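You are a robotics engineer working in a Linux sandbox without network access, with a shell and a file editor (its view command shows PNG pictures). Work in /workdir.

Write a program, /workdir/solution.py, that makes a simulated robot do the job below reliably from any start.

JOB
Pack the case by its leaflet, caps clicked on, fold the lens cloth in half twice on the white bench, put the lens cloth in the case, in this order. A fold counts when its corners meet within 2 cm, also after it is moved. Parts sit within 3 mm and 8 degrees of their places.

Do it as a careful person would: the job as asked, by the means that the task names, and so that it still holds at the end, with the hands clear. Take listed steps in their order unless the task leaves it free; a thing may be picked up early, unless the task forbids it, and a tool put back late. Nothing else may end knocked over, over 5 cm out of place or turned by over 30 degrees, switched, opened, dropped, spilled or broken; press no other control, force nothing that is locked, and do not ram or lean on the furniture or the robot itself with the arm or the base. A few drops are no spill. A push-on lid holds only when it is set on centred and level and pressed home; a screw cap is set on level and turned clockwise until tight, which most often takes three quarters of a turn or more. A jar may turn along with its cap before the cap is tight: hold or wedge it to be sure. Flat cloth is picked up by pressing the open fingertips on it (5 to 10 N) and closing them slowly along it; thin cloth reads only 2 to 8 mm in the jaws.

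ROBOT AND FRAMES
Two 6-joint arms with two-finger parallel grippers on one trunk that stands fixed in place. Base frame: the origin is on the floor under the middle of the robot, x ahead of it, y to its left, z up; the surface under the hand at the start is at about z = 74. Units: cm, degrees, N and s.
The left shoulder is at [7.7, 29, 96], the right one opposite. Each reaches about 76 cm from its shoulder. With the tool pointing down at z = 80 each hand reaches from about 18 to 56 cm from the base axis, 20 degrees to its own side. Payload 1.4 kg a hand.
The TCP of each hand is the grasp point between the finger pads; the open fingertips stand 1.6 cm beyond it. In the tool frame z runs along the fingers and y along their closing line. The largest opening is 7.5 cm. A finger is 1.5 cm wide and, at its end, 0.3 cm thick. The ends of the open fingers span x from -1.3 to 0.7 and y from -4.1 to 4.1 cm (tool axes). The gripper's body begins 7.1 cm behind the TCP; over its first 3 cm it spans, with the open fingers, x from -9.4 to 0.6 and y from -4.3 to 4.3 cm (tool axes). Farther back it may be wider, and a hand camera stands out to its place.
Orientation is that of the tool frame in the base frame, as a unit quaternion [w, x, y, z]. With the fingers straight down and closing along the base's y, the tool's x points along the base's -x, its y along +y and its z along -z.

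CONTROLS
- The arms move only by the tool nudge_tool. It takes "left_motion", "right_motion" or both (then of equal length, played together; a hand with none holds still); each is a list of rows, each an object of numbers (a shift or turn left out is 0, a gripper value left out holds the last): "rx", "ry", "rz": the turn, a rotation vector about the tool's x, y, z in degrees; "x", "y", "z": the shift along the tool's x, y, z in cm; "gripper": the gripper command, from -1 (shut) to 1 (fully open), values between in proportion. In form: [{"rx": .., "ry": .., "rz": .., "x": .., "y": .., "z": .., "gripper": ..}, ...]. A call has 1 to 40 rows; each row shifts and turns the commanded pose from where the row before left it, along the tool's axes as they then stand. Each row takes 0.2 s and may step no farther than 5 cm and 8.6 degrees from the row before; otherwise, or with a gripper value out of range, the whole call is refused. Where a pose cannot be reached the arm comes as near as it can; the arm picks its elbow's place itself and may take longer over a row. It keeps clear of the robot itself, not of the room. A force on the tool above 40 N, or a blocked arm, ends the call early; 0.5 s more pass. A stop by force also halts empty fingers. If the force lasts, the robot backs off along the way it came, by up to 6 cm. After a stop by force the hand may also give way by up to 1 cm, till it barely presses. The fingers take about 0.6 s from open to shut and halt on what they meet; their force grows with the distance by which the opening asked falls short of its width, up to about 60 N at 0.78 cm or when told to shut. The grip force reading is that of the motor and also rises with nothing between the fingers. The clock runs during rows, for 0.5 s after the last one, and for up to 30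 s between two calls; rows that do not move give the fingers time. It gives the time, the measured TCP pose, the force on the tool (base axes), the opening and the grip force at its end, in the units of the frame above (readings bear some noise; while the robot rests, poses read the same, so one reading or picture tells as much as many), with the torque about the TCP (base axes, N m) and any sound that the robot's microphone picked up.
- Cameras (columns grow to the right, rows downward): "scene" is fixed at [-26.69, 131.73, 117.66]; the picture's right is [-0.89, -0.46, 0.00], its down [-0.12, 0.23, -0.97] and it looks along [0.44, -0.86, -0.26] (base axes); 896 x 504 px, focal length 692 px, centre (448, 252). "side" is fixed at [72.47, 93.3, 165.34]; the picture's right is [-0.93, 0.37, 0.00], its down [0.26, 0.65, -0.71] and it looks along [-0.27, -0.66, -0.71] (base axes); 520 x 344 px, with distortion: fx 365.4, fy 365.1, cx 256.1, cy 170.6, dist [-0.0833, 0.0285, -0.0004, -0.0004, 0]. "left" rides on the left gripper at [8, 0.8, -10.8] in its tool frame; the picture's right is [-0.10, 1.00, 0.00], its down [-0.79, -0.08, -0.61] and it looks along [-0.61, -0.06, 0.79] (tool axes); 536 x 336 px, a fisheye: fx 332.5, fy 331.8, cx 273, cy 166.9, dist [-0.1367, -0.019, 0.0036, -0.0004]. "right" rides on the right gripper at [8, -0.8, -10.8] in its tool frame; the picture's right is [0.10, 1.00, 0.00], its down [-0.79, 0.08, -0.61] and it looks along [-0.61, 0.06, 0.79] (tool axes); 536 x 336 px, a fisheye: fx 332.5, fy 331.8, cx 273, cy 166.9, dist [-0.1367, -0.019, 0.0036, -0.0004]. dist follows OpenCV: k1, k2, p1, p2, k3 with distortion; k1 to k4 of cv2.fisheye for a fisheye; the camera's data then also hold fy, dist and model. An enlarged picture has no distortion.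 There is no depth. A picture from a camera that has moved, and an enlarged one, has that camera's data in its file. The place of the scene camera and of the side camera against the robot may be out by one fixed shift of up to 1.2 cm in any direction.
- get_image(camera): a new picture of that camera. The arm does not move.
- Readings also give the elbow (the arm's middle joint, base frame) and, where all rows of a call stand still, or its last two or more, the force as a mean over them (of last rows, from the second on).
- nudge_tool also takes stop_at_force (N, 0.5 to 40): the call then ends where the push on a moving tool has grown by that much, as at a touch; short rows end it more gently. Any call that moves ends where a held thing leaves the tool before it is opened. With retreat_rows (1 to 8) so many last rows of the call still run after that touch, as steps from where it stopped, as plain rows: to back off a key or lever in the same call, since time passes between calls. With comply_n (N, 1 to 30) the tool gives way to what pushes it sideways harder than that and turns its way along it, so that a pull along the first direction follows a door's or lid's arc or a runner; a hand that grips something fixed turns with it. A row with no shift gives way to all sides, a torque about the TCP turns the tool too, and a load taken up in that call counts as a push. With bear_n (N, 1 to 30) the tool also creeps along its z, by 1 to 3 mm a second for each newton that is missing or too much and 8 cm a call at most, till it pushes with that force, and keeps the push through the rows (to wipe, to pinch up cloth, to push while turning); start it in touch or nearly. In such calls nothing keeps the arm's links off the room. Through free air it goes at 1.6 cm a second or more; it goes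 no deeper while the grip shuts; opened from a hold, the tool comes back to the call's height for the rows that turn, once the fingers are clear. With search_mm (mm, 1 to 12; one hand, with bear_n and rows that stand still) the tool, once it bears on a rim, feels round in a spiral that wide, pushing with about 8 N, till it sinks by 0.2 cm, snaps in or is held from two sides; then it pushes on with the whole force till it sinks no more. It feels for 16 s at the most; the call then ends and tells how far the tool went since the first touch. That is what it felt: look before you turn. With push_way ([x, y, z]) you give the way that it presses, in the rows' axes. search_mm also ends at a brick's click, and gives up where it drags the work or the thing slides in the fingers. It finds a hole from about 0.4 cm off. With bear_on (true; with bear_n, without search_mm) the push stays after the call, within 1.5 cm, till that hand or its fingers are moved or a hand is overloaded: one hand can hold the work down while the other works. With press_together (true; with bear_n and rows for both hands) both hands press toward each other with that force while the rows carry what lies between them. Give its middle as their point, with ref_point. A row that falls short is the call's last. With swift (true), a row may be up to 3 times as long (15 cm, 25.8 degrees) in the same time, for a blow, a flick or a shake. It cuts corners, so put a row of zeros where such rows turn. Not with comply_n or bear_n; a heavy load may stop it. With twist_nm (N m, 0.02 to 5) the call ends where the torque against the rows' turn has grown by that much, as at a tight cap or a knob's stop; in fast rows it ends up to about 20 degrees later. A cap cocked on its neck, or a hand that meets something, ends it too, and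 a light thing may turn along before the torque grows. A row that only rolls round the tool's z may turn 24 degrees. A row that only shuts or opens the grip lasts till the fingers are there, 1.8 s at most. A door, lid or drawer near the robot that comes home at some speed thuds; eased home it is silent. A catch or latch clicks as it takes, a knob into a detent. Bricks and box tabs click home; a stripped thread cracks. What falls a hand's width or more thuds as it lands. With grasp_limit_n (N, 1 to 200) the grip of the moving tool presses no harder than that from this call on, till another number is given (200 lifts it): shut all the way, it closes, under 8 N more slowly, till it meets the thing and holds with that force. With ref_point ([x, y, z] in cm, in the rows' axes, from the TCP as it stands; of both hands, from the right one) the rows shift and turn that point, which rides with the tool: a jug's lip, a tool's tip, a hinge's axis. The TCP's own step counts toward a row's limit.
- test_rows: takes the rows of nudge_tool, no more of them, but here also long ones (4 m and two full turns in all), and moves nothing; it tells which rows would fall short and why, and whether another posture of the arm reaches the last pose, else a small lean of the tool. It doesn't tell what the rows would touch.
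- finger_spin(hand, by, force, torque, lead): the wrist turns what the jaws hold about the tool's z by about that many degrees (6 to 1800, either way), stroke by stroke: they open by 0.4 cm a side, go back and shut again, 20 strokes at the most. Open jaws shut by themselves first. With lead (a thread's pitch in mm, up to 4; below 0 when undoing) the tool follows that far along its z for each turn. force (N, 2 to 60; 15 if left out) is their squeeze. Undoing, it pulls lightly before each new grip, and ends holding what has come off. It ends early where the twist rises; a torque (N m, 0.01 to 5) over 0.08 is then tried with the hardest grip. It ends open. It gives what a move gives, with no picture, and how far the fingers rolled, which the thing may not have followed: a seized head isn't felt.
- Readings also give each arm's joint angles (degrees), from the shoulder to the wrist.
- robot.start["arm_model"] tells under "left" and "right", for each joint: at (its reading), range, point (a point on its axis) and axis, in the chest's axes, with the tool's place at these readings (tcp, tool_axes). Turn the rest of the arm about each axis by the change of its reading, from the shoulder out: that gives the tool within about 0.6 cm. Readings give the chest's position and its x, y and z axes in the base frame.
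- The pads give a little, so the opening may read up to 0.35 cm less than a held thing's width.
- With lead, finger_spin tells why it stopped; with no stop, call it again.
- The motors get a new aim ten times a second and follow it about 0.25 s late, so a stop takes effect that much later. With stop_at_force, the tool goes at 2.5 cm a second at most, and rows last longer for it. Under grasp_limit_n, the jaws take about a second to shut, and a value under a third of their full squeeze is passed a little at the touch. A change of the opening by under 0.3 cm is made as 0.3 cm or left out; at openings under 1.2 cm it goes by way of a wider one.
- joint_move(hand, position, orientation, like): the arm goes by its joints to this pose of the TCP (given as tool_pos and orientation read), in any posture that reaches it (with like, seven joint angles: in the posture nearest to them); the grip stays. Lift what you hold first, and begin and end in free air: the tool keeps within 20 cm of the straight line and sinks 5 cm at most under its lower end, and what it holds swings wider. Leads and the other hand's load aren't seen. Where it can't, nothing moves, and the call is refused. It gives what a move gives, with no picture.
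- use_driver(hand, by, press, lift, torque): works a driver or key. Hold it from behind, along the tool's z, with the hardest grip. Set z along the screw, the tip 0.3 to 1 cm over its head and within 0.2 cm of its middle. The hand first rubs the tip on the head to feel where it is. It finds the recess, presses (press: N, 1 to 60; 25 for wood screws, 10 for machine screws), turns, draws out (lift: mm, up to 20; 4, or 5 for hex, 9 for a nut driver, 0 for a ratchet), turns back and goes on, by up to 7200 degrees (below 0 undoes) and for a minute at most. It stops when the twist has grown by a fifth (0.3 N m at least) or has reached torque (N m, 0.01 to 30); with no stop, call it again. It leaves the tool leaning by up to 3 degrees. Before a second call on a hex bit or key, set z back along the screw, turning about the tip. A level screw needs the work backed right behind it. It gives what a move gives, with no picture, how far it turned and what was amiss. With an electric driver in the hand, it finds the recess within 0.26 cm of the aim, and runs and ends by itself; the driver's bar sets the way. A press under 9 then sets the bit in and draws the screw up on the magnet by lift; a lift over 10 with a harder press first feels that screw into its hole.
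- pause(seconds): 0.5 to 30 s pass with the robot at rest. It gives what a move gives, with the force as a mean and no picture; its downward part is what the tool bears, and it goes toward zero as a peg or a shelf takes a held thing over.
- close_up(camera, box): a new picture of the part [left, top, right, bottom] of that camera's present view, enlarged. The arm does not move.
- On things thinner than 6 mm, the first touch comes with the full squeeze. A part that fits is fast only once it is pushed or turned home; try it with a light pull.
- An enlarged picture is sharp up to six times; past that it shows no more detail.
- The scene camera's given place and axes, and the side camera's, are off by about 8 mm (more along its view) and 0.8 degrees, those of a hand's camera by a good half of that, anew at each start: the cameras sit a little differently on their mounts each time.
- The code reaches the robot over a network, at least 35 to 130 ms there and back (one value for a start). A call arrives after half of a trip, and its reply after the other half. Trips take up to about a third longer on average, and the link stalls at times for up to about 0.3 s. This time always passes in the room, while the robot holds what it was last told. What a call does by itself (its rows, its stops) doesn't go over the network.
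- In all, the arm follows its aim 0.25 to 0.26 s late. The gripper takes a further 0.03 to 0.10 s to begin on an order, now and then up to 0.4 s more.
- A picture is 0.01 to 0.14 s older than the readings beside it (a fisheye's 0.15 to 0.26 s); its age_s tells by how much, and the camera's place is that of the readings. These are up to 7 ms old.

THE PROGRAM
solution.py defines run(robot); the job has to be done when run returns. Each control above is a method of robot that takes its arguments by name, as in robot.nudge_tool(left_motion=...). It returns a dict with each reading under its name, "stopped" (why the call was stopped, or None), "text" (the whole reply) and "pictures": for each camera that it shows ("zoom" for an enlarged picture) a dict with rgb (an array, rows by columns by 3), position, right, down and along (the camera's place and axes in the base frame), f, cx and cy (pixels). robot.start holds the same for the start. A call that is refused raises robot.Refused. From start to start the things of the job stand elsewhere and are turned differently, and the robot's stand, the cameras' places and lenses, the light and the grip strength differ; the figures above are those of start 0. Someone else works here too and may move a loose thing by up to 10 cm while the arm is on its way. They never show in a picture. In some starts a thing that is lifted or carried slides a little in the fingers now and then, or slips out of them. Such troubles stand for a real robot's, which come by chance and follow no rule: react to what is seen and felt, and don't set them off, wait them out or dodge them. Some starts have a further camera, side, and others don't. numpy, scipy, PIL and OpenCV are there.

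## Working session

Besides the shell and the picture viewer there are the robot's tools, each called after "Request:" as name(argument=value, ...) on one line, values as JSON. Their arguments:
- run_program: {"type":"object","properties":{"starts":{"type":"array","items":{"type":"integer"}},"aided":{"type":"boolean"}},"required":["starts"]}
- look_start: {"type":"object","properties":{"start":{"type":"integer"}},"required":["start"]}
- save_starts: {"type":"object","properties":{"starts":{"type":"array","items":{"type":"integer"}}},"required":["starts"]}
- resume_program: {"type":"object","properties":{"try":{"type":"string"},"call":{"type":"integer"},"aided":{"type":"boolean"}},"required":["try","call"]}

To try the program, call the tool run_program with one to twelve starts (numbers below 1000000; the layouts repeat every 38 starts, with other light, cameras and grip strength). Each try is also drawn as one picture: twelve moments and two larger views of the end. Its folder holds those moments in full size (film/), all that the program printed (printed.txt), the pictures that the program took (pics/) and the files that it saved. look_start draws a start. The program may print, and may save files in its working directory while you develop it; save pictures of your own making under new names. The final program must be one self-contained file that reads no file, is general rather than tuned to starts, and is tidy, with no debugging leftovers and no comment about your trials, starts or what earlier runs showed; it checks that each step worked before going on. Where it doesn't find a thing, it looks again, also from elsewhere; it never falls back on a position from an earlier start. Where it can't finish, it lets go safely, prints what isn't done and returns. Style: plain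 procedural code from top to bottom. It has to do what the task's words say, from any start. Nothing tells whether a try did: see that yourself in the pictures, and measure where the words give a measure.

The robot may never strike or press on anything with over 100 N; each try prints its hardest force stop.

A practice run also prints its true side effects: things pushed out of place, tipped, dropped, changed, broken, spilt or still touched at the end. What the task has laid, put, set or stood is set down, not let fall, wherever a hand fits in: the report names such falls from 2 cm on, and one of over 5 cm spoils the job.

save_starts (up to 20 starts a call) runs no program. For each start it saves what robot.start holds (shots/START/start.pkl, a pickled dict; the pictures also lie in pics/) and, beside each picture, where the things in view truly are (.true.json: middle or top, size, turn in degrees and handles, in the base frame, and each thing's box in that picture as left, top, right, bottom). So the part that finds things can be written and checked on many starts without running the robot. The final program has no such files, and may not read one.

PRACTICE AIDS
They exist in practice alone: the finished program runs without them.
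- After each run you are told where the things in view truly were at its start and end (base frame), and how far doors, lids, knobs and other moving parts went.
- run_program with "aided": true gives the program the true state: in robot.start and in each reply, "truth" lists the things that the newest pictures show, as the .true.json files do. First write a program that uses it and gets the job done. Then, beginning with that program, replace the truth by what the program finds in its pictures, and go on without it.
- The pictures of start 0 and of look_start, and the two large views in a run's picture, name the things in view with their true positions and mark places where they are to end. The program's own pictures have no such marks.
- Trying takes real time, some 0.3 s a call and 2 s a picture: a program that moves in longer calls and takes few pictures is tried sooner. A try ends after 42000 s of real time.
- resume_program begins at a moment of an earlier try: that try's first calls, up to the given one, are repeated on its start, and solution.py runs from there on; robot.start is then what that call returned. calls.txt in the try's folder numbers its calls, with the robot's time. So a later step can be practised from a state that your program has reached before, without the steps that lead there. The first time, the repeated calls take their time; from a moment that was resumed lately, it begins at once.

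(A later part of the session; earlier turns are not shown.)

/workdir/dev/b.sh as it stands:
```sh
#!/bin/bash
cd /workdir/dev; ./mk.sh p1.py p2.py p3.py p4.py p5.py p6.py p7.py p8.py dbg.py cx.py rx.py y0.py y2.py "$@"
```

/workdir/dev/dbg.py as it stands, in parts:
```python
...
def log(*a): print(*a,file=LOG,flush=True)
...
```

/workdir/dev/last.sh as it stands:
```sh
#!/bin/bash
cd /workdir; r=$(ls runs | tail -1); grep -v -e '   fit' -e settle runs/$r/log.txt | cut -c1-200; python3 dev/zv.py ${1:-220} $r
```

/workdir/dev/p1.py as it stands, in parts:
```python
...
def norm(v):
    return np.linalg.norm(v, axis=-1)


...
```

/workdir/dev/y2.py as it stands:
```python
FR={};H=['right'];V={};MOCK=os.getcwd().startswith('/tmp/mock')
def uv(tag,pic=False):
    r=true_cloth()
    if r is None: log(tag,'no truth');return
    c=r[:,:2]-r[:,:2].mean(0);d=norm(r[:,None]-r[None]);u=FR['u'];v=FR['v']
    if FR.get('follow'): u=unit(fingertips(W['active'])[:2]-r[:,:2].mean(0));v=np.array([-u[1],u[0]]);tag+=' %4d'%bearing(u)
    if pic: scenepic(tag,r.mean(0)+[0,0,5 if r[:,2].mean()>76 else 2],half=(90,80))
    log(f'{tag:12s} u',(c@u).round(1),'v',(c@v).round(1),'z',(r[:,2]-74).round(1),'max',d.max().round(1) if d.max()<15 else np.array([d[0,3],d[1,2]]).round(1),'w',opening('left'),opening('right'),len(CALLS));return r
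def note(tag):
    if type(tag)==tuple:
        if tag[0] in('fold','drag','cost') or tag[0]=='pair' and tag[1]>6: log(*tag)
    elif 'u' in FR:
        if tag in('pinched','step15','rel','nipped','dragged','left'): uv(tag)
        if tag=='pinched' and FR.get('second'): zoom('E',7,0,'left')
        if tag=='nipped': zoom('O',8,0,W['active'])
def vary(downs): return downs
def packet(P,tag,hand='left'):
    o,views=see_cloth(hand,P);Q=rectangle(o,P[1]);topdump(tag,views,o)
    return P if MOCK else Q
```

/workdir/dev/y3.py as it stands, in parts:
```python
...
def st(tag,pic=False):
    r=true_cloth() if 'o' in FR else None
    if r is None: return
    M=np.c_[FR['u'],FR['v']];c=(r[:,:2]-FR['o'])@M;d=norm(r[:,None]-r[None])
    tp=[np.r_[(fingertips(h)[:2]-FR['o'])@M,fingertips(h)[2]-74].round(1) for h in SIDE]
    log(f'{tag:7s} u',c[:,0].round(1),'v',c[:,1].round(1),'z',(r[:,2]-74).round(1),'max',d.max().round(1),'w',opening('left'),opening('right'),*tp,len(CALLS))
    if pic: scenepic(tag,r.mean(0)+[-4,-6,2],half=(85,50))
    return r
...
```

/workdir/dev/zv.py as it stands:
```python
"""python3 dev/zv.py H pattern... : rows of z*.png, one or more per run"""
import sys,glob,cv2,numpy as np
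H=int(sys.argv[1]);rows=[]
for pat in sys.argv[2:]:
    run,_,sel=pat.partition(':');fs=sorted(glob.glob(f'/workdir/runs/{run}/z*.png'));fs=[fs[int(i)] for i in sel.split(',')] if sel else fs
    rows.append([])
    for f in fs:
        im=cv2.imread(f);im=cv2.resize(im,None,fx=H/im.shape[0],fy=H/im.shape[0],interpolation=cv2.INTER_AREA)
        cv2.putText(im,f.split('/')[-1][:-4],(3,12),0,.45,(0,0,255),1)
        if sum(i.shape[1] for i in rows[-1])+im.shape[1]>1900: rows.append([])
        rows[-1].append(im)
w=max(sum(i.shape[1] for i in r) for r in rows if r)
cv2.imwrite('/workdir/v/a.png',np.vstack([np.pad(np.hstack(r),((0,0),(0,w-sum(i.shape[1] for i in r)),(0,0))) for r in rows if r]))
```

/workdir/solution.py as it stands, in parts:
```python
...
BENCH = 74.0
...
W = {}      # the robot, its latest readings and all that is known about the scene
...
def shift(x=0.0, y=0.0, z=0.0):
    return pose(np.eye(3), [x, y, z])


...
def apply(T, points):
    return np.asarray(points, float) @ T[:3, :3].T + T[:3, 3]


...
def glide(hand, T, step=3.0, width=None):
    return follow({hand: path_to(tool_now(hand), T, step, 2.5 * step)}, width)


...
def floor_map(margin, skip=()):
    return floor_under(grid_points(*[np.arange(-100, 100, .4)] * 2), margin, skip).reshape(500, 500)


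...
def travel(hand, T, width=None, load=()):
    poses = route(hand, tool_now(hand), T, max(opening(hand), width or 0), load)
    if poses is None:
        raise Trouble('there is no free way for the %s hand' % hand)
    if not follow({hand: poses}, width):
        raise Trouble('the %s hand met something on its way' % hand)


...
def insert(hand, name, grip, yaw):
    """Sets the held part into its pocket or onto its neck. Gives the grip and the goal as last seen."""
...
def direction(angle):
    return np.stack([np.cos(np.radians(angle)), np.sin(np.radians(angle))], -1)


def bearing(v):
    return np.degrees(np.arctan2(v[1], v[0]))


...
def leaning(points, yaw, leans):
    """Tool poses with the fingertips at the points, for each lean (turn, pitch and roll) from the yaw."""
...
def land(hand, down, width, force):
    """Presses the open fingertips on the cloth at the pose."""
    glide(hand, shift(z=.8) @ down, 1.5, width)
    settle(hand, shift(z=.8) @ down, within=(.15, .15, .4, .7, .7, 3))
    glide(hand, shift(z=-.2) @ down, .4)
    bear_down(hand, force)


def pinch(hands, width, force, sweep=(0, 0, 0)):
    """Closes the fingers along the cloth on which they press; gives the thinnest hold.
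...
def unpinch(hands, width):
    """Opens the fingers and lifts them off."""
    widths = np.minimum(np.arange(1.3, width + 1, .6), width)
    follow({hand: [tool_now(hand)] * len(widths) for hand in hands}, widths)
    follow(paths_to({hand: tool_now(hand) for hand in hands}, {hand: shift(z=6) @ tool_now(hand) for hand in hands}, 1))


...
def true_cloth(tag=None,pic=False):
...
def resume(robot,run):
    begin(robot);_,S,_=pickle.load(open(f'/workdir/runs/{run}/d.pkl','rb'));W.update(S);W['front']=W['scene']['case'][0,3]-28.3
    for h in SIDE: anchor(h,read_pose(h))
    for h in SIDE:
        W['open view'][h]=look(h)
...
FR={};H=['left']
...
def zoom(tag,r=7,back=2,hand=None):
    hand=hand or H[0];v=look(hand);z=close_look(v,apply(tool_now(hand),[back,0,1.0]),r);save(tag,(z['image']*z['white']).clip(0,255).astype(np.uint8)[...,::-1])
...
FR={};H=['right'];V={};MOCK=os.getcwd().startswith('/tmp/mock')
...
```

```bash
cd /workdir; cat > dev/fl.py <<'E'
"""fl.py run tags : corners relative to c3 at each stage, tip relative to c3"""
import sys,re,glob,numpy as np
np.set_printoptions(formatter={'float':lambda x:'%4.1f'%x})
for r in sorted(glob.glob('/workdir/runs/'+sys.argv[1]+'*')):
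    print(r[-8:])
    for l in open(r+'/log.txt'):
        tag=l.split(' ')[0]
        if tag in sys.argv[2:] and ' u [' in l:
            a=np.array([float(x) for x in re.findall(r'-?\d+\.?\d*',l[len(tag):])])
            if tag in('landed2','shut2','strip','flat2'): print(' ',tag[:4],'c0-c3',a[[0,4]]-a[[3,7]],'c1',a[[1,5,9]],'c2',a[[2,6,10]],'tip',a[15:17],a[18:20],a[13],a[14])
            else: print(' ',tag[:4],'c0',a[[0,4]]-a[[3,7]],'c1',a[[1,5,9]]-[a[3],a[7],0],'c2',a[[2,6,10]]-[a[3],a[7],0],'tip',a[15:18]-[a[3],a[7],0])
E
python3 dev/fl.py 074 shut2 laid2 stroked2 borne2 rel2 | awk '/stro/{k++; if(k%2==1) next} {print}'
```

```text
start271
  shut c0-c3 [ 0.4  0.2] c1 [ 3.1 -1.1  2.8] c2 [ 3.1 -0.2  0.0] tip [ 2.9 -1.1] [ 3.3 -11.4] 0.21 0.26
  laid c0 [ 1.4  0.3] c1 [-2.6 -1.0  3.9] c2 [-2.6  0.0  1.2] tip [-2.8 -1.0  0.8]
  stro c0 [ 1.5  0.3] c1 [ 1.0 -0.1  0.3] c2 [-0.8  0.8  1.6] tip [ 1.9 -0.8  2.6]
  born c0 [ 1.5  0.3] c1 [ 1.1 -0.2  0.2] c2 [-0.9  0.7  1.5] tip [-1.3 -0.2 -0.3]
  rel2 c0 [ 1.5  0.4] c1 [ 1.2  0.0  0.3] c2 [-1.0  0.8  1.6] tip [-1.5 -0.3  6.8]
start274
  shut c0-c3 [ 0.5  0.0] c1 [ 3.2 -0.2  0.3] c2 [ 3.3 -0.1  0.2] tip [ 3.3 -1.0] [ 3.4 -11.9] 0.25 0.25
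  laid c0 [ 0.8  0.1] c1 [-2.7 -0.3  1.6] c2 [-2.7 -0.1  1.4] tip [-2.6 -1.1  0.9]
  stro c0 [ 0.8  0.2] c1 [ 0.3  0.0  1.8] c2 [-0.5  0.7  1.8] tip [ 1.3 -1.1  2.8]
  born c0 [ 0.7  0.2] c1 [ 1.6  0.1  0.0] c2 [ 0.9  0.9  0.3] tip [-2.0 -0.8 -0.2]
  rel2 c0 [ 0.6  0.2] c1 [ 1.3  0.3  0.9] c2 [ 0.3  0.7  0.8] tip [-2.0 -0.9  6.9]
start277
  shut c0-c3 [ 0.0  1.4] c1 [ 2.9 -0.8  0.5] c2 [ 3.0 -0.4  0.0] tip [ 2.8 -1.5] [ 2.5 -12.5] 0.27 0.26
  laid c0 [ 0.5  1.1] c1 [-3.1  0.9  1.3] c2 [-3.0  1.3  0.9] tip [-3.3  0.1  0.7]
  stro c0 [ 0.4  1.2] c1 [-1.3  1.3  1.4] c2 [-2.5  1.5  1.5] tip [ 0.4 -0.5  2.7]
  born c0 [ 0.3  1.3] c1 [-0.5  1.3  0.4] c2 [-1.6  1.7  0.5] tip [-4.0 -0.3 -0.1]
  rel2 c0 [ 0.3  1.4] c1 [-0.8  1.6  1.0] c2 [-2.2  1.8  1.4] tip [-4.1 -0.3  6.7]
start289
  shut c0-c3 [ 0.6  0.3] c1 [ 2.9 -0.2  1.5] c2 [ 3.1  0.0  0.1] tip [ 2.4 -2.1] [ 2.4 -12.8] 0.9 0.27
  shut c0-c3 [ 0.4  0.5] c1 [ 2.8 -0.7  2.9] c2 [ 2.7  0.1  0.1] tip [ 1.9 -1.9] [ 1.7 -12.1] 0.21 0.27
  laid c0 [ 1.2  0.5] c1 [-2.4 -0.5  4.0] c2 [-2.4  0.6  1.3] tip [-3.3 -1.6  0.8]
  stro c0 [ 1.1  0.6] c1 [ 1.7  0.2  0.5] c2 [-0.5  1.4  1.8] tip [ 1.1 -1.4  2.7]
  born c0 [ 1.2  0.7] c1 [ 1.8  0.5  0.1] c2 [ 0.6  1.8  0.4] tip [-2.7 -1.0 -0.4]
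  rel2 c0 [ 1.1  0.8] c1 [ 1.7  0.9  0.4] c2 [ 0.4  1.9  0.7] tip [-2.6 -1.3  6.7]
start296
  shut c0-c3 [ 0.4  0.1] c1 [ 3.3 -0.5  0.6] c2 [ 3.2 -0.3  0.2] tip [ 3.1 -1.8] [ 3.0 -12.7] 0.53 0.26
  laid c0 [-0.3  1.8] c1 [-3.5  1.7  1.6] c2 [-3.5  1.8  1.2] tip [-3.7  0.3  0.7]
  stro c0 [-0.3  1.8] c1 [-0.7  2.1  1.4] c2 [-1.7  2.4  1.4] tip [ 0.5  0.4  2.7]
  born c0 [-0.4  1.8] c1 [ 0.2  1.9  0.3] c2 [-1.0  2.4  0.5] tip [-3.0  0.9 -0.4]
  rel2 c0 [-0.4  1.9] c1 [ 0.0  2.3  0.9] c2 [-1.6  2.6  1.0] tip [-2.9  0.8  6.8]
start309
  shut c0-c3 [ 0.6  0.3] c1 [ 3.0 -0.4  2.8] c2 [ 3.1 -0.2  0.1] tip [ 2.7 -0.9] [ 3.1 -10.9] 0.21 0.26
  laid c0 [ 1.0  0.6] c1 [-3.0 -0.1  3.7] c2 [-3.0 -0.1  1.0] tip [-3.3 -0.8  0.6]
  stro c0 [ 1.0  0.6] c1 [ 0.9  0.6  0.3] c2 [-1.2  0.6  1.6] tip [ 1.2 -0.7  2.5]
  born c0 [ 1.0  0.6] c1 [ 0.8  0.7  0.2] c2 [-1.3  0.7  1.6] tip [-2.2  0.0 -0.3]
  rel2 c0 [ 1.1  0.7] c1 [ 0.6  0.9  0.3] c2 [-1.3  0.6  2.0] tip [-2.1 -0.4  6.7]
start312
  shut c0-c3 [ 0.7 -0.1] c1 [ 3.4 -0.2  3.2] c2 [ 3.5  0.1  0.2] tip [ 2.9 -0.8] [ 3.0 -10.6] 0.22 0.76
  shut c0-c3 [ 0.4  0.2] c1 [ 2.7 -0.7  0.9] c2 [ 2.8  0.0  0.1] tip [ 2.1 -1.4] [ 3.4 -11.7] 0.22 0.24
  laid c0 [ 0.8  0.4] c1 [-2.7 -0.5  2.3] c2 [-2.6  0.1  1.5] tip [-3.1 -1.3  1.2]
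  stro c0 [ 0.8  0.5] c1 [ 0.6 -0.3  1.2] c2 [-0.9  1.0  1.6] tip [ 1.1 -1.2  3.2]
  born c0 [ 0.7  0.4] c1 [ 0.6 -0.4  0.8] c2 [-1.1  0.9  1.7] tip [-2.1 -0.5 -0.0]
  rel2 c0 [ 0.8  0.4] c1 [ 0.7 -0.3  1.1] c2 [-0.9  0.9  1.6] tip [-2.3 -0.7  7.1]
start315
  shut c0-c3 [ 0.5  0.5] c1 [ 3.2 -0.4  0.4] c2 [ 3.1 -0.5  0.1] tip [ 3.2 -1.4] [ 3.4 -11.1] 0.73 0.28
  shut c0-c3 [-0.5  2.0] c1 [ 2.2  0.0  0.6] c2 [ 2.7 -0.0  0.2] tip [ 2.4 -1.4] [ 2.8 -11.5] 0.57 0.9
  shut c0-c3 [-0.4  2.1] c1 [ 1.4  0.7  0.1] c2 [ 1.6  0.5  0.1] tip [ 1.6 -0.8] [ 1.7 -11.1] 0.92 0.24
  shut c0-c3 [-1.2  2.9] c1 [-0.7 -0.0  0.2] c2 [ 0.3  1.2  0.0] tip [ 0.1 -0.6] [-0.1 -9.8] 0.25 0.28
  laid c0 [ 0.4  2.9] c1 [-2.9  4.2  1.3] c2 [-1.8  5.1  1.0] tip [-2.1  3.2  0.9]
  stro c0 [ 0.7  3.0] c1 [ 3.6  4.3  1.4] c2 [ 1.8  5.5  1.6] tip [ 2.3  3.4  3.1]
  born c0 [ 0.3  2.9] c1 [ 3.3  4.5  1.4] c2 [ 1.2  5.6  1.7] tip [-2.1  3.0 -0.1]
  rel2 c0 [ 0.2  3.0] c1 [ 3.2  4.7  1.5] c2 [ 1.2  5.7  1.8] tip [-1.9  3.2  7.0]
start327
  shut c0-c3 [ 0.4  0.6] c1 [ 3.0 -0.9  0.3] c2 [ 3.0 -1.0  0.1] tip [ 2.0 -2.3] [ 2.7 -12.0] 0.24 0.22
  shut c0-c3 [ 0.3  0.7] c1 [ 2.2 -0.4  0.4] c2 [ 2.5 -0.5  0.1] tip [ 1.5 -2.5] [ 1.3 -12.0] 0.28 0.24
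  laid c0 [ 0.6  0.6] c1 [-3.5  0.6  1.5] c2 [-3.2  0.4  1.2] tip [-4.2 -1.6  0.6]
  stro c0 [ 0.6  0.6] c1 [-0.7  1.3  1.5] c2 [-1.3  1.0  1.6] tip [ 0.3 -1.4  2.5]
  born c0 [ 0.6  0.6] c1 [ 0.3  1.3  0.4] c2 [-1.4  1.1  1.6] tip [-3.1 -0.7 -0.5]
  rel2 c0 [ 0.6  0.6] c1 [ 0.2  1.4  1.1] c2 [-1.5  1.5  1.6] tip [-3.2 -0.8  6.6]
start334
  shut c0-c3 [ 0.4  0.0] c1 [ 3.1 -0.8  0.6] c2 [ 3.2 -0.4  0.3] tip [ 2.8 -1.5] [ 3.2 -12.7] 0.29 0.67
  laid c0 [ 0.2  0.4] c1 [-3.4 -0.5  1.8] c2 [-3.4 -0.1  1.5] tip [-3.7 -1.2  0.7]
  stro c0 [ 0.2  0.4] c1 [ 0.0 -0.1  1.5] c2 [-1.3  0.5  1.7] tip [ 0.3 -1.1  2.7]
  born c0 [ 0.3  0.4] c1 [ 1.1 -0.1  0.3] c2 [ 0.2  0.5  0.1] tip [-3.3 -0.5 -0.4]
  rel2 c0 [ 0.2  0.4] c1 [ 0.7  0.0  1.1] c2 [-0.1  0.7  1.0] tip [-3.2 -0.4  6.8]
start346
  shut c0-c3 [ 0.2  1.1] c1 [ 3.2 -0.6  0.4] c2 [ 3.3 -0.4  0.0] tip [ 2.2 -1.3] [ 2.2 -12.5] 0.25 0.25
  laid c0 [ 0.4  1.1] c1 [-3.0  0.5  1.4] c2 [-2.9  0.8  1.0] tip [-4.0 -0.4  0.8]
  stro c0 [ 0.1  1.3] c1 [-0.6  0.9  1.6] c2 [-1.4  0.9  1.8] tip [ 0.3 -1.3  2.9]
  born c0 [ 0.1  1.2] c1 [ 0.3  1.3  0.2] c2 [-0.3  1.6  0.3] tip [-3.6 -0.5 -0.2]
  rel2 c0 [ 0.1  1.2] c1 [ 0.2  1.4  1.0] c2 [-0.8  1.4  1.0] tip [-3.3 -0.7  6.9]
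start384
  shut c0-c3 [ 0.3  0.7] c1 [ 3.0 -0.3  0.3] c2 [ 3.0 -0.2  0.1] tip [ 2.3 -1.0] [ 2.3 -11.9] 0.46 0.46
  laid c0 [ 0.4  0.9] c1 [-3.4  1.1  1.3] c2 [-3.3  1.2  1.1] tip [-4.1  0.2  0.6]
  stro c0 [ 0.2  1.1] c1 [-1.0  1.2  1.4] c2 [-1.0  0.9  1.7] tip [ 0.3 -1.0  2.8]
  born c0 [ 0.2  1.0] c1 [-0.4  1.7  0.1] c2 [-0.3  1.8  0.5] tip [-3.3 -0.5 -0.3]
  rel2 c0 [ 0.2  1.1] c1 [-0.2  1.9  0.7] c2 [-0.8  1.8  1.4] tip [-3.2 -0.4  6.9]
```

```bash
cd /workdir/dev; cat > x30.py <<'E'


def at(u,v): return np.r_[FR['o']+u*FR['u']+v*FR['v'],BENCH]
def knock(u,v,gape,F,pitch=8):
    T=leaning(at(u,v),bearing(FR['u']),np.array([0,pitch,3.]))[0];U=np.r_[FR['u'],0];hand='left'
    travel(hand,shift(*-2.5*U)@shift(z=3.5)@T,gape);zoom('above',6,0);glide(hand,shift(*-2.5*U)@shift(z=.8)@T,1);land(hand,T,gape,F);st('on');zoom('on',5,0)
    pinch([hand],gape,F,-np.r_[FR['v'],0]);st('shut');zoom('shut',5,0)
    unpinch([hand],4);st('off');zoom('off',6,-2)
def run(robot):
    resume(robot,RUN);W['floor']=floor_map(1.5);W['active']='left';H[0]='left'
    c=true_cloth()[:,:2];FR.update(u=direction(ANG),v=direction(ANG+90),o=c[2])
    try:
        st('begin')
        knock(-.9,-1.1,4.7,6)
    except Exception: log(traceback.format_exc())
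RUN,ANG='071_start258',10
E
./b.sh y3.py x30.py; python3 - <<'E'
import sys;sys.path.insert(0,'/workdir')
from solution import *
T=leaning(np.zeros(3),0,np.array([0,8,3.]))[0];print(apply(T,[.7,2,1.6]),apply(T,[.7,-2,1.6]))
T=leaning(np.zeros(3),270,np.array([0,35,3.]))[0];print(apply(T,[.7,2,1.6]),apply(T,[.7,-2,1.6]))
E
```

```text
[0.  2.  0.1] [ 0.  -2.  -0.1]
[ 2.  -0.   0.1] [-2.   0.  -0.1]
```

Request:
resume_program(try="071_start258", call=118, aided=true)

```text
start 258: the program ran to its end; ended at 252 s after 26 calls; force stops 0; side effects: none; picture: runs/075_start258/film.png
truly, at the start (base frame, cm): polish tin middle [40.2, -47.1, 75.6], turned -83.0 degrees; eye loupe middle [38.0, -30.1, 75.8], turned 155.0 degrees; lens brush middle [36.6, -22.4, 77.8], turned -58.0 degrees; dust blower middle [31.2, -43.0, 78.6], turned -77.0 degrees; swab tube middle [24.5, -21.0, 77.5], turned 141.0 degrees; lens cleaner middle [35.8, -13.5, 78.1], turned 143.0 degrees; cleaner cap middle [41.7, -3.5, 75.3], turned -29.0 degrees; swab cap middle [30.8, -3.3, 74.7], turned 1.0 degrees; polish cap middle [30.8, -22.9, 74.6], turned -96.0 degrees; lens cloth middle [46.5, 15.8, 74.0], its own corners [[27.8, 24.5, 74.1], [37.6, -1.7, 74.1], [64.3, 7.4, 74.1], [54.6, 33.8, 74.1]], 100% lying open; white bench top [59.0, -6.5, 74.0], turned -90.0 degrees; case top [53.0, -30.9, 74.5], turned -90.0 degrees; blue case middle [53.0, -24.5, 75.2], turned -90.0 degrees
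truly, at the end (base frame, cm): polish tin middle [40.2, -47.1, 75.6], turned -83.0 degrees; eye loupe middle [38.0, -30.1, 75.8], turned 155.0 degrees; lens brush middle [36.6, -22.4, 77.8], turned -58.0 degrees; dust blower middle [31.2, -43.0, 78.6], turned -77.0 degrees; swab tube middle [24.5, -21.0, 77.5], turned 141.0 degrees; lens cleaner middle [35.8, -13.5, 78.1], turned 143.0 degrees; cleaner cap middle [41.7, -3.5, 75.3], turned -29.0 degrees; swab cap middle [30.8, -3.3, 74.7], turned 1.0 degrees; polish cap middle [30.8, -22.9, 74.6], turned -96.0 degrees; lens cloth middle [39.7, 11.8, 74.5], its own corners [[45.7, 18.7, 74.2], [45.5, 19.3, 74.8], [45.1, 18.8, 74.7], [45.4, 18.4, 74.1]], 26% lying open; white bench top [59.0, -6.5, 74.0], turned -90.0 degrees; case top [53.0, -30.9, 74.5], turned -90.0 degrees; blue case middle [53.0, -24.5, 75.2], turned -90.0 degrees
```

```bash
cd /workdir; dev/last.sh 400
```

```text
begin   u [1.  0.6 0.  0.8] v [-1.  -0.3  0.  -1.2] z [0.2 1.2 1.5 0.1] max 2.0 w 3.04 3.01 [ 2.6 -1.5  6.7] [-31.5 -62.5  24. ] 4
on      u [1.  1.  0.5 0.8] v [-1.  -0.4 -0.1 -1.2] z [0.1 0.7 0.7 0. ] max 1.3 w 4.74 3.01 [-0.9 -1.3 -0.1] [-31.5 -62.5  24. ] 11
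shut    u [1.  0.9 0.5 0.7] v [-1.4 -0.9 -3.3 -1.6] z [0.2 0.9 0.4 0.1] max 2.6 w 0.16 3.01 [-0.9 -3.4 -0.1] [-31.5 -62.5  24. ] 15
off     u [1.4 1.3 0.8 1.1] v [-2.9 -2.3 -2.7 -3.1] z [0.2 0.8 0.7 0.1] max 1.1 w 3.97 3.01 [-1.1 -3.   5.7] [-31.5 -62.5  24. ] 19
```

View /workdir/v/a.png

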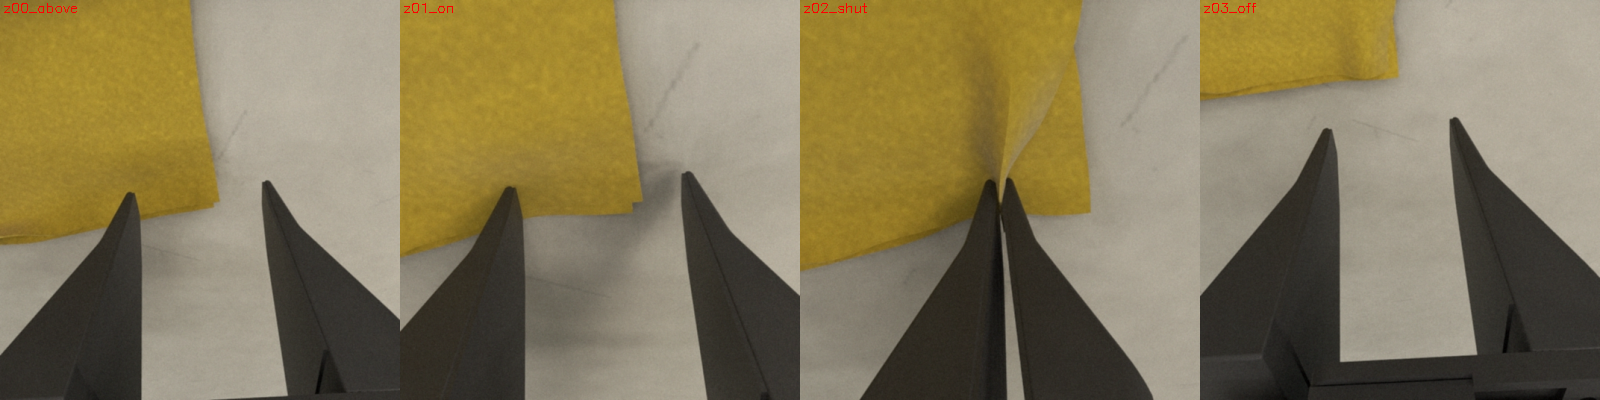

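```bash
cd /workdir/dev; sed -i 's/np.array(\[0,pitch,3.\])/np.array([0,pitch,-4.])/; s/    unpinch(\[hand\],4);st/    glide(hand,shift(z=.7)@tool_now(hand),.4);unpinch([hand],4);st/' x30.py; ./b.sh y3.py x30.py
```

```text
(no output)
```

Request:
resume_program(try="071_start258", call=118, aided=true)

```text
start 258: the program ran to its end; ended at 253 s after 28 calls; force stops 0; side effects: none; picture: runs/076_start258/film.png
truly, at the start (base frame, cm): polish tin middle [40.2, -47.1, 75.6], turned -83.0 degrees; eye loupe middle [38.0, -30.1, 75.8], turned 155.0 degrees; lens brush middle [36.6, -22.4, 77.8], turned -58.0 degrees; dust blower middle [31.2, -43.0, 78.6], turned -77.0 degrees; swab tube middle [24.5, -21.0, 77.5], turned 141.0 degrees; lens cleaner middle [35.8, -13.5, 78.1], turned 143.0 degrees; cleaner cap middle [41.7, -3.5, 75.3], turned -29.0 degrees; swab cap middle [30.8, -3.3, 74.7], turned 1.0 degrees; polish cap middle [30.8, -22.9, 74.6], turned -96.0 degrees; lens cloth middle [46.5, 15.8, 74.0], its own corners [[27.8, 24.5, 74.1], [37.6, -1.7, 74.1], [64.3, 7.4, 74.1], [54.6, 33.8, 74.1]], 100% lying open; white bench top [59.0, -6.5, 74.0], turned -90.0 degrees; case top [53.0, -30.9, 74.5], turned -90.0 degrees; blue case middle [53.0, -24.5, 75.2], turned -90.0 degrees
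truly, at the end (base frame, cm): polish tin middle [40.2, -47.1, 75.6], turned -83.0 degrees; eye loupe middle [38.0, -30.1, 75.8], turned 155.0 degrees; lens brush middle [36.6, -22.4, 77.8], turned -58.0 degrees; dust blower middle [31.2, -43.0, 78.6], turned -77.0 degrees; swab tube middle [24.5, -21.0, 77.5], turned 141.0 degrees; lens cleaner middle [35.8, -13.5, 78.1], turned 143.0 degrees; cleaner cap middle [41.7, -3.5, 75.3], turned -29.0 degrees; swab cap middle [30.8, -3.3, 74.7], turned 1.0 degrees; polish cap middle [30.8, -22.9, 74.6], turned -96.0 degrees; lens cloth middle [40.1, 12.8, 74.6], its own corners [[45.0, 20.2, 74.2], [44.3, 19.6, 75.4], [44.8, 20.2, 75.3], [44.7, 20.0, 74.1]], 27% lying open; white bench top [59.0, -6.5, 74.0], turned -90.0 degrees; case top [53.0, -30.9, 74.5], turned -90.0 degrees; blue case middle [53.0, -24.5, 75.2], turned -90.0 degrees
```

```bash
cd /workdir; dev/last.sh 400
```

```text
begin   u [1.  0.6 0.  0.8] v [-1.  -0.3  0.  -1.2] z [0.2 1.2 1.5 0.1] max 2.0 w 3.04 3.01 [ 2.6 -1.5  6.7] [-31.5 -62.5  24. ] 4
on      u [1.  0.9 0.4 0.8] v [-1.  -0.4  0.  -1.2] z [0.2 0.9 0.8 0.1] max 1.4 w 4.74 3.01 [-0.9 -1.1 -0.3] [-31.5 -62.5  24. ] 12
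shut    u [0.9 0.8 0.3 0.6] v [-1.4 -3.2 -3.2 -1.6] z [0.3 1.  0.6 0. ] max 1.9 w 0.22 3.01 [-0.8 -3.3 -0.2] [-31.5 -62.5  24. ] 16
off     u [1.  0.2 0.8 0.7] v [-1.3 -1.8 -1.3 -1.4] z [0.2 1.4 1.3 0.1] max 1.5 w 4.0 3.01 [-1.2 -2.9  6.1] [-31.5 -62.5  24. ] 21
```

View /workdir/v/a.png

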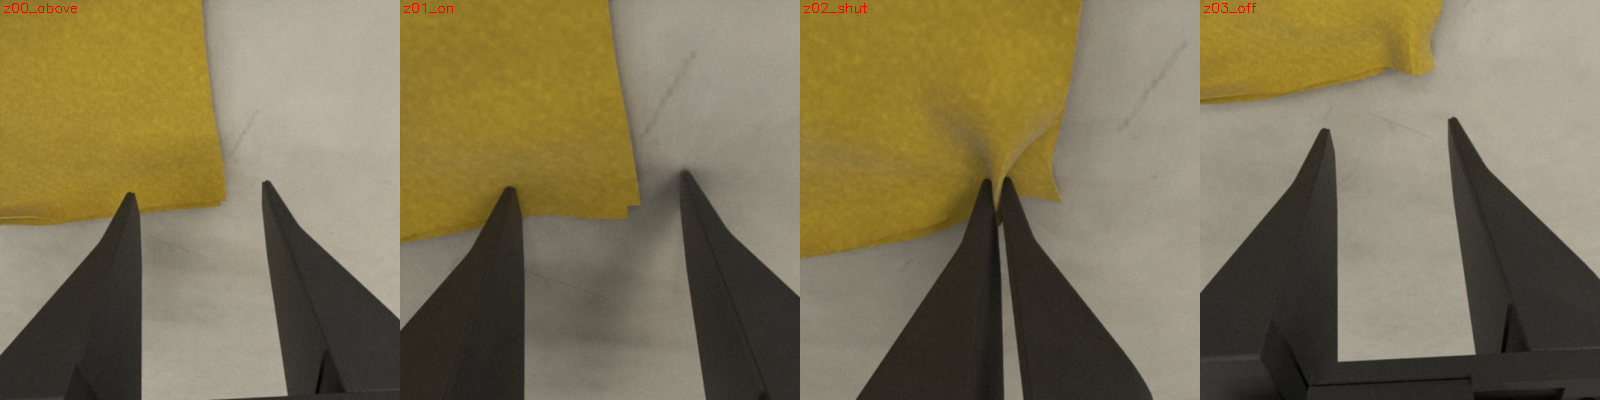

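```bash
cd /workdir; for n in $(seq -w 30 70); do c=$(ls -d runs/0${n}_* 2>/dev/null | wc -l); r=$(ls -d runs/0${n}_* | head -1); [ $c -gt 3 ] && echo "$n: $c $(tail -2 $r/printed.txt | tr '\n' '|' | cut -c1-150)"; done; sed -n '/^def fold/,/^# ---/p' dev/p8_v3.py | head -70
```

```text
32: 6 
33: 10 
37: 6 <run_path>.Trouble: the hands did not get the cloth||
44: 5 <run_path>.Trouble: there is no free way for the right hand||
45: 7 
46: 4 <run_path>.Trouble: the hands did not get the cloth||
47: 6 <run_path>.Trouble: the corner of the cloth is not in sight||
48: 8 
54: 7 fold 1 gap 0.4 -0.2 shear -0.5 -0.5|fold 2 u [-0.4 -0.4  0.4  0.3] v [ 0.8 -0.5  0.  -0.4] max 1.4|
56: 7 fold 1 gap 0.7 -0.1 shear -0.5 -0.4|fold 2 u [ 0.8 -2.3  0.7  0.9] v [ 0.5 -0.7  0.8 -0.6] max 3.4|
68: 6 <run_path>.Trouble: the cloth slipped from the fingers||
69: 7 fold 1 gap 0.5 -0.4 shear -0.2 -0.3|rel2 u [ 0.8 -0.3 -2.   1.5] v [ 0.5  0.6  0.6 -1.7] max 4.2|
70: 12 fold 1 gap 0.9 -0.1 shear -0.2 -0.2|rel2 u [-1.4 -1.2  4.4 -1.9] v [ 3.3  2.1 -1.1 -4.2] max 7.5|
def fold(piece, goal, goal_line, side):
    """Lifts the cloth by both ends of its midline, so that the halves hang together, and draws it down flat."""
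    middle, line, width, length = piece
    leans, downs = {}, {}
    park('left')
    for hand, (place, yaw, fence) in line_ends(middle, line, width - 2 * INSET).items():
        leans[hand] = UPRIGHT[lean_costs(hand, np.array([[*place, BENCH]]), yaw, UPRIGHT, fence=fence).argmin()]
        edges = (fence[0] + 180, INSET), (line + 90, length / 2), (line - 90, length / 2)
        downs[hand] = aim(hand, place, yaw, leans[hand], 4.2, edges)
    downs = vary(downs)
    note(('fold', goal, goal_line, side, *leans.values()))
    if pinch(downs, 4.2, 8) < .08:
        raise Trouble('the hands did not get the cloth')
    note('pinched')
    left, right = fingertips('left')[:2], fingertips('right')[:2]
    moves = [((left + right) / 2, bearing(left - right), LIFT[1])] + [(goal, goal_line, step) for step in LAY]
    for middle, line, step in moves:
        if not move_line(middle, line, norm(left - right) - .3, side, step, leans):
            raise Trouble('the cloth slipped from the fingers')
        note('step%d' % step[0])
    unpinch(SIDE, 3.5, 0)
    note('rel')
    park('right')
    W['active'] = 'left'
    return goal + side * (length / 4 - 2.3) * direction(goal_line + 90), goal_line + 90, length / 2, width


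def carry(hand, end, yaw, side, lean, way):
    """Lifts the pinched cloth till it hangs, takes it to the way's start and draws it down along the way."""
    up = tool_now(hand)
    up = shift(z=BENCH + way[0, 1] - fingertips(hand)[2]) @ up
    glide(hand, up, 1.5)
    note('up')
    hanging = grid_points(np.linspace(-7.5, 7.5, 9), [-1.5, 1.5], 1.5 - way[0, 1]) @ rot([0, 0, heading(up)[0]]).T
    poses = leaning(way_points(end, yaw, side, way)[0], yaw, lean)[:, 0]
    travel(hand, poses[0], load=('cloth', hanging @ up[:3, :3] + TIP[:3, 3]))
    note('there')
    if not follow({hand: sum((path_to(A, B, 1.2) for A, B in zip(poses, poses[1:])), [])}) or opening(hand) < .06:
        raise Trouble('the cloth slipped from the fingers')
    settle(hand, poses[-1], within=(.5, .5, .4, 1.5, 1.5, 5), tries=3)


def plan_stow(size):
    """For each straight lean the cost of laying the folded cloth in the bay, and how: place, yaw and side."""
    middle, turn = apply(W['scene']['case'], [*BAY_MIDDLE, 0])[:2], bearing(W['scene']['case'][:, 0])
    plans = [(middle - side * (size / 2 - HEM) * direction(yaw + 90), yaw, side)
             for yaw in turn + np.array([-90, 0, 90]) for side in (-1, 1)]
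    cost = np.array([one_cost('right', *plan, STOW)[0] + .5 * (plan[2] * direction(plan[1] + 90)[1] > -.5) for plan in plans])
    return cost.min(0), [plans[i] for i in cost.argmin(0)]


def fold_again(piece):
    """Lifts the strip by its middle, so that its halves hang together, and draws it down flat."""
    middle, line, width, length = piece
    stow_cost, options = plan_stow(width)[0], []
    takes = [(hand, line + turn, one_cost(hand, middle, line + turn, 1, LIFT)[0]) for hand in SIDE for turn in (0, 180)]
    for yaw in range(-180, 180, 15):
        middles = free_places(yaw, width + 2, length / 2 + 2, 3)
        for side in (-1, 1):
            ends = middles - side * (length / 4 - 2.3) * direction(yaw + 90)
            again = np.min([(one_cost('right', ends, yaw + turn, 1, LIFT * .8) + stow_cost).min(-1, initial=np.inf)
                            for turn in (0, 180)], 0) + norm(middles - middle) / 60
            near = again.argsort()[:10]
            for hand, take_yaw, take in takes:
                cost = again[near, None] + take + one_cost(hand, ends[near], yaw, side, LAY[[0, -1]])
                cost += abs((yaw - take_yaw + 180) % 360 - 180) / 200
                options += [(c.min(), hand, take_yaw, STRAIGHT[c.argmin()], end, yaw, side) for c, end in zip(cost, ends[near])]
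    hand, take_yaw, lean, end, yaw, side = cheapest(options, 'fold the cloth again')
    note(('again', min(o[0] for o in options), hand, take_yaw, lean, end, yaw, side))
    use(hand)
```

```bash
cd /workdir; for r in runs/054_* runs/056_*; do echo "${r#runs/} $(tail -2 $r/printed.txt | tr '\n' '|' | cut -c1-130) $(grep -E '^pinched' $r/log.txt | tail -1 | sed 's/.* w / w /')"; done; sed -n '/^def fold/,/^# ---/p' dev/p8_v4.py | head -40; for n in 66 67; do grep -v -e '   fit' -e settle runs/0${n}_start46/log.txt | cut -c1-150 | tail -14; done
```

```text
054_start11 fold 1 gap 0.4 -0.2 shear -0.5 -0.5|fold 2 u [-0.4 -0.4  0.4  0.3] v [ 0.8 -0.5  0.  -0.4] max 1.4|  w 0.19 0.15 87
054_start14 <run_path>.Trouble: the hands did not get the cloth||  w 0.19 0.17 67
054_start23 fold 1 gap 0.3 0.2 shear -0.9 -0.8|fold 2 u [ 0.8 -1.2  0.2  0. ] v [-1.7  0.2  0.2  1.1] max 2.9|  w 0.17 0.17 87
054_start30 fold 1 gap -0.5 -0.4 shear -0.3 -0.5|fold 2 u [ 0.5 -1.   0.2  0.2] v [-1.8  0.   0.2  1.6] max 3.4|  w 0.14 0.2 87
054_start4 <run_path>.Trouble: the hands did not get the cloth||  w 0.16 0.16 58
054_start5 fold 1 gap 0.3 -0.2 shear -0.4 -0.3|fold 2 u [ 0.4 -0.3  0.  -0.1] v [ 0.2 -0.4  0.2  0.2] max 1.0|  w 0.17 0.18 103
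054_start8 <run_path>.Trouble: the hands did not get the cloth||  w 0.16 0.16 72
056_start42 fold 1 gap 0.7 -0.1 shear -0.5 -0.4|fold 2 u [ 0.8 -2.3  0.7  0.9] v [ 0.5 -0.7  0.8 -0.6] max 3.4|  w 0.21 0.21 129
056_start43 fold 1 gap 0.7 -0.1 shear -0.4 -0.3|fold 2 u [ 0.6 -1.6  0.7  0.3] v [ 0.   0.2 -0.5  0.2] max 2.4|  w 0.39 0.28 137
056_start46 fold 1 gap 0.6 0.1 shear -0.6 -0.6|fold 2 u [ 0.3 -0.9  0.3  0.2] v [-1.5 -0.1 -0.1  1.5] max 3.0|  w 0.35 0.27 146
056_start49 Refused: it found no way there; nothing moved||  w 0.18 0.18 63
056_start52 fold 1 gap 0.7 0.2 shear -0.6 -0.6|fold 2 u [ 0.5 -1.1  0.4  0.2] v [-0.5  0.  -0.2  0.5] max 1.7|  w 0.2 0.17 132
056_start61 fold 1 gap 0.5 -0.1 shear -0.5 -0.3|fold 2 u [ 0.2 -1.1  0.3  0.6] v [ 0.3  0.2  0.5 -1.1] max 2.1|  w 0.19 0.17 126
056_start68 <run_path>.Trouble: the hands did not get the cloth||  w 0.17 0.17 63
def fold(piece, insets, goal, goal_line, side):
    """Lifts the cloth by both ends of its midline, so that the halves hang together, and draws it down flat."""
    middle, line, width, length = piece
    leans, downs = {}, {}
    park('left')
    centre = middle + (insets['right'] - insets['left']) / 2 * direction(line)
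    for hand, (place, yaw, fence) in line_ends(centre, line, width - sum(insets.values())).items():
        leans[hand] = UPRIGHT[lean_costs(hand, way_points(place, 0, 1, HOVER), yaw, UPRIGHT, fence=fence)[0].sum(0).argmin()]
        end = SIDE[hand] if width > 20 else 1
        corners = [(spots(piece, k, end), line + end * 90 - 90 + k * end * -45) for k in (side, -side)]
        downs[hand] = aim(hand, place, yaw, leans[hand], fence[0] + 180, insets[hand], corners, BIAS[width > 20][hand])
    downs = vary(downs)
    note(('fold', goal, goal_line, side, *leans.values()))
    if pinch(downs, 4.2, 8) < .08:
        raise Trouble('the hands did not get the cloth')
    note('pinched')
    left, right = fingertips('left'), fingertips('right')
    moves = [((left + right) / 2 + [0, 0, LIFT[1, 1]], bearing(left - right))]
    for point, line in moves + [(point, goal_line) for point in way_points(goal, goal_line, side, LAY)[0]]:
        if not move_line(point, line, norm(left - right) - .3, leans):
            raise Trouble('the cloth slipped from the fingers')
        note('step%d' % (point[2] - BENCH))
    unpinch(SIDE, 3.5, 0)
    note('rel')
    park('right')
    W['active'] = 'left'
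    return goal + side * (length / 4 - 2.3) * direction(goal_line + 90), goal_line + 90, length / 2, width


# ---------------------------------------------------------------- bringing the folded cloth into the case
cost look at the cloth 0.7
aim left [31.75 30.  ] [31.86 29.82]
fold 13 [ 0. 35.  0.] [ 0. 25.  0.]
landed2 u [28.7  0.6  0.  28.1] v [ 0.4  0.1  0.  -0.2] z [0.2 0.1 0.1 0.1] max 28.7 w 4.95 4.95 [ 1.6 -0.5 -0.3] [  1.7 -11.8   0.1] 20
shut2   u [28.2  3.2  3.2 27.7] v [ 0.1 -0.1 -0.1 -0.5] z [0.2 0.3 0.1 0.1] max 25.0 w 0.43 0.47 [ 3.1 -0.6 -0.3] [  2.8 -11.6   0.2] 23
way2    u [28.2  4.   4.  27.7] v [ 0.1 -0.2 -0.3 -0.6] z [0.2 3.6 3.3 0.1] max 24.4 w 0.43 0.43 [ 3.9 -0.7  3. ] [  3.4 -11.5   2.7] 24
way2    u [15.2 -2.7 -2.7 15. ] v [ 1.4 -0.5 -0.6  0.7] z [ 0.2 13.8 13.4  0.1] max 22.5 w 0.43 0.43 [-2.8 -0.9 13.1] [ -3.2 -11.6  12.8] 25
way2    u [15.1  0.7  0.7 14.9] v [ 1.4 -0.4 -0.5  0.7] z [ 0.2 10.5 10.2  0.1] max 17.8 w 0.43 0.43 [ 0.6 -0.9  9.8] [  0.1 -11.9   9.4] 26
way2    u [15.   4.2  4.2 14.9] v [ 1.4 -0.3 -0.4  0.7] z [0.2 6.5 6.2 0.1] max 12.6 w 0.43 0.43 [ 4.1 -0.8  5.8] [  3.5 -11.6   5.6] 27
aim far [46.75 30.  ] None 4.155611924370316 1.0014810499813611
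laid2   u [15.2 10.8 10.8 15. ] v [1.4 0.3 0.2 0.6] z [0.2 1.6 1.3 0.1] max 4.7 w 0.43 0.43 [10.7 -0.2  0.9] [ 10.1 -11.    1. ] 31
rel2    u [15.2 13.2 12.1 15. ] v [1.4 0.2 0.2 0.6] z [0.2 1.8 1.8 0.1] max 3.7 w 6.12 5.81 [14.1  0.2  6.7] [ 12.7 -10.9   6.4] 33
packet rect [39.47 23.71] [88.6  14.31 13.79] 2
PACKET call 38 (array([39.47, 23.71]), 88.60282135009766, 14.312665939331055, 13.794528007507324)
Traceback (most recent call last):
  File "solution.py", line 1893, in run
    Q=packet(fold_second(Q),'packet');dump();log('PACKET call',len(CALLS),Q)
             ~~~~~~~~~~~^^^
  File "solution.py", line 1671, in fold_second
    park('right')
    ~~~~^^^^^^^^^
  File "solution.py", line 687, in park
    travel(hand, tool([24, 46 * SIDE[hand], 100], 35 * SIDE[hand], 0))
    ~~~~~~^^^^^^^^^^^^^^^^^^^^^^^^^^^^^^^^^^^^^^^^^^^^^^^^^^^^^^^^^^^^
  File "solution.py", line 681, in travel
    raise Trouble('there is no free way for the %s hand' % hand)
<run_path>.Trouble: there is no free way for the right hand
```

```bash
cd /workdir; cat > dev/cr.py <<'E'
"""cr.py tag runs... : success under criteria with best fixed shift and with oracle shift of the top pair"""
import sys,re,glob,numpy as np
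C=[]
for pat in sys.argv[2:]:
  for r in sorted(glob.glob('/workdir/runs/'+pat)):
    L=[l for l in open(r+'/log.txt') if l.startswith(sys.argv[1]) and ' u [' in l]
    if L: C.append(np.array([float(x) for x in re.findall(r'-?\d+\.?\d*',L[-1][len(sys.argv[1]):])][:12]).reshape(3,4).T)
C=np.array(C);S=np.array([(a,b,0) for a in np.arange(-2,2.01,.1) for b in np.arange(-2,2.01,.1)])
X=C[None]+S[:,None,None]*np.array([0,1,1,0])[:,None];adj=[(0,1),(1,2),(2,3),(3,0)];z=np.abs(S).sum(1).argmin()
for n,k,pairs in(('3D all',3,adj+[(0,2),(1,3)]),('3D adj',3,adj),('2D all',2,adj+[(0,2),(1,3)]),('2D adj',2,adj)):
    d=np.max([np.linalg.norm(X[:,:,i,:k]-X[:,:,j,:k],axis=-1) for i,j in pairs],0);b=np.minimum(d,3).mean(1).argmin()
    print(n,'as is',(d[z]<=2).sum(),'shift',S[b,:2].round(1),(d[b]<=2).sum(),'oracle',(d.min(0)<=2).sum(),'of',len(C),np.sort(d[b]).round(1))
E
python3 dev/cr.py stroked2 '071_start2[35][36891]' 071_start308 '074_start2*' '074_start3[0348]?'; python3 dev/cr.py rel2 '074_start2*' '074_start3[0348]?'
```

```text
3D all as is 4 shift [ 0.7 -0.4] 7 oracle 11 of 15 [ 1.6  1.7  1.7  1.7  1.9  2.   2.   2.   2.4  2.5  2.6  2.6  2.6  2.8
 16.1]
3D adj as is 5 shift [ 0.8 -0.5] 9 oracle 11 of 15 [ 1.5  1.7  1.7  1.7  1.8  1.8  1.8  1.9  1.9  2.4  2.4  2.5  2.5  2.8
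 14.9]
2D all as is 9 shift [ 0.6 -0.5] 8 oracle 11 of 15 [ 0.7  1.1  1.1  1.3  1.4  1.5  1.5  1.6  2.   2.1  2.2  2.3  2.5  2.5
 16.2]
2D adj as is 9 shift [ 0.6 -0.5] 9 oracle 11 of 15 [ 0.7  1.1  1.1  1.3  1.3  1.4  1.5  1.6  1.7  2.   2.1  2.1  2.2  2.5
 14.9]
3D all as is 3 shift [ 0.4 -0.9] 4 oracle 7 of 9 [1.2 1.6 1.8 2.  2.1 2.3 2.5 2.7 2.9]
3D adj as is 3 shift [ 0.5 -0.9] 5 oracle 7 of 9 [1.2 1.6 1.6 1.7 1.9 2.2 2.3 2.6 2.7]
2D all as is 5 shift [ 0.3 -0.8] 4 oracle 8 of 9 [1.1 1.2 1.4 1.7 2.  2.2 2.2 2.3 2.3]
2D adj as is 6 shift [ 0.4 -0.8] 6 oracle 8 of 9 [1.1 1.2 1.3 1.5 1.6 1.9 2.1 2.2 2.3]
```

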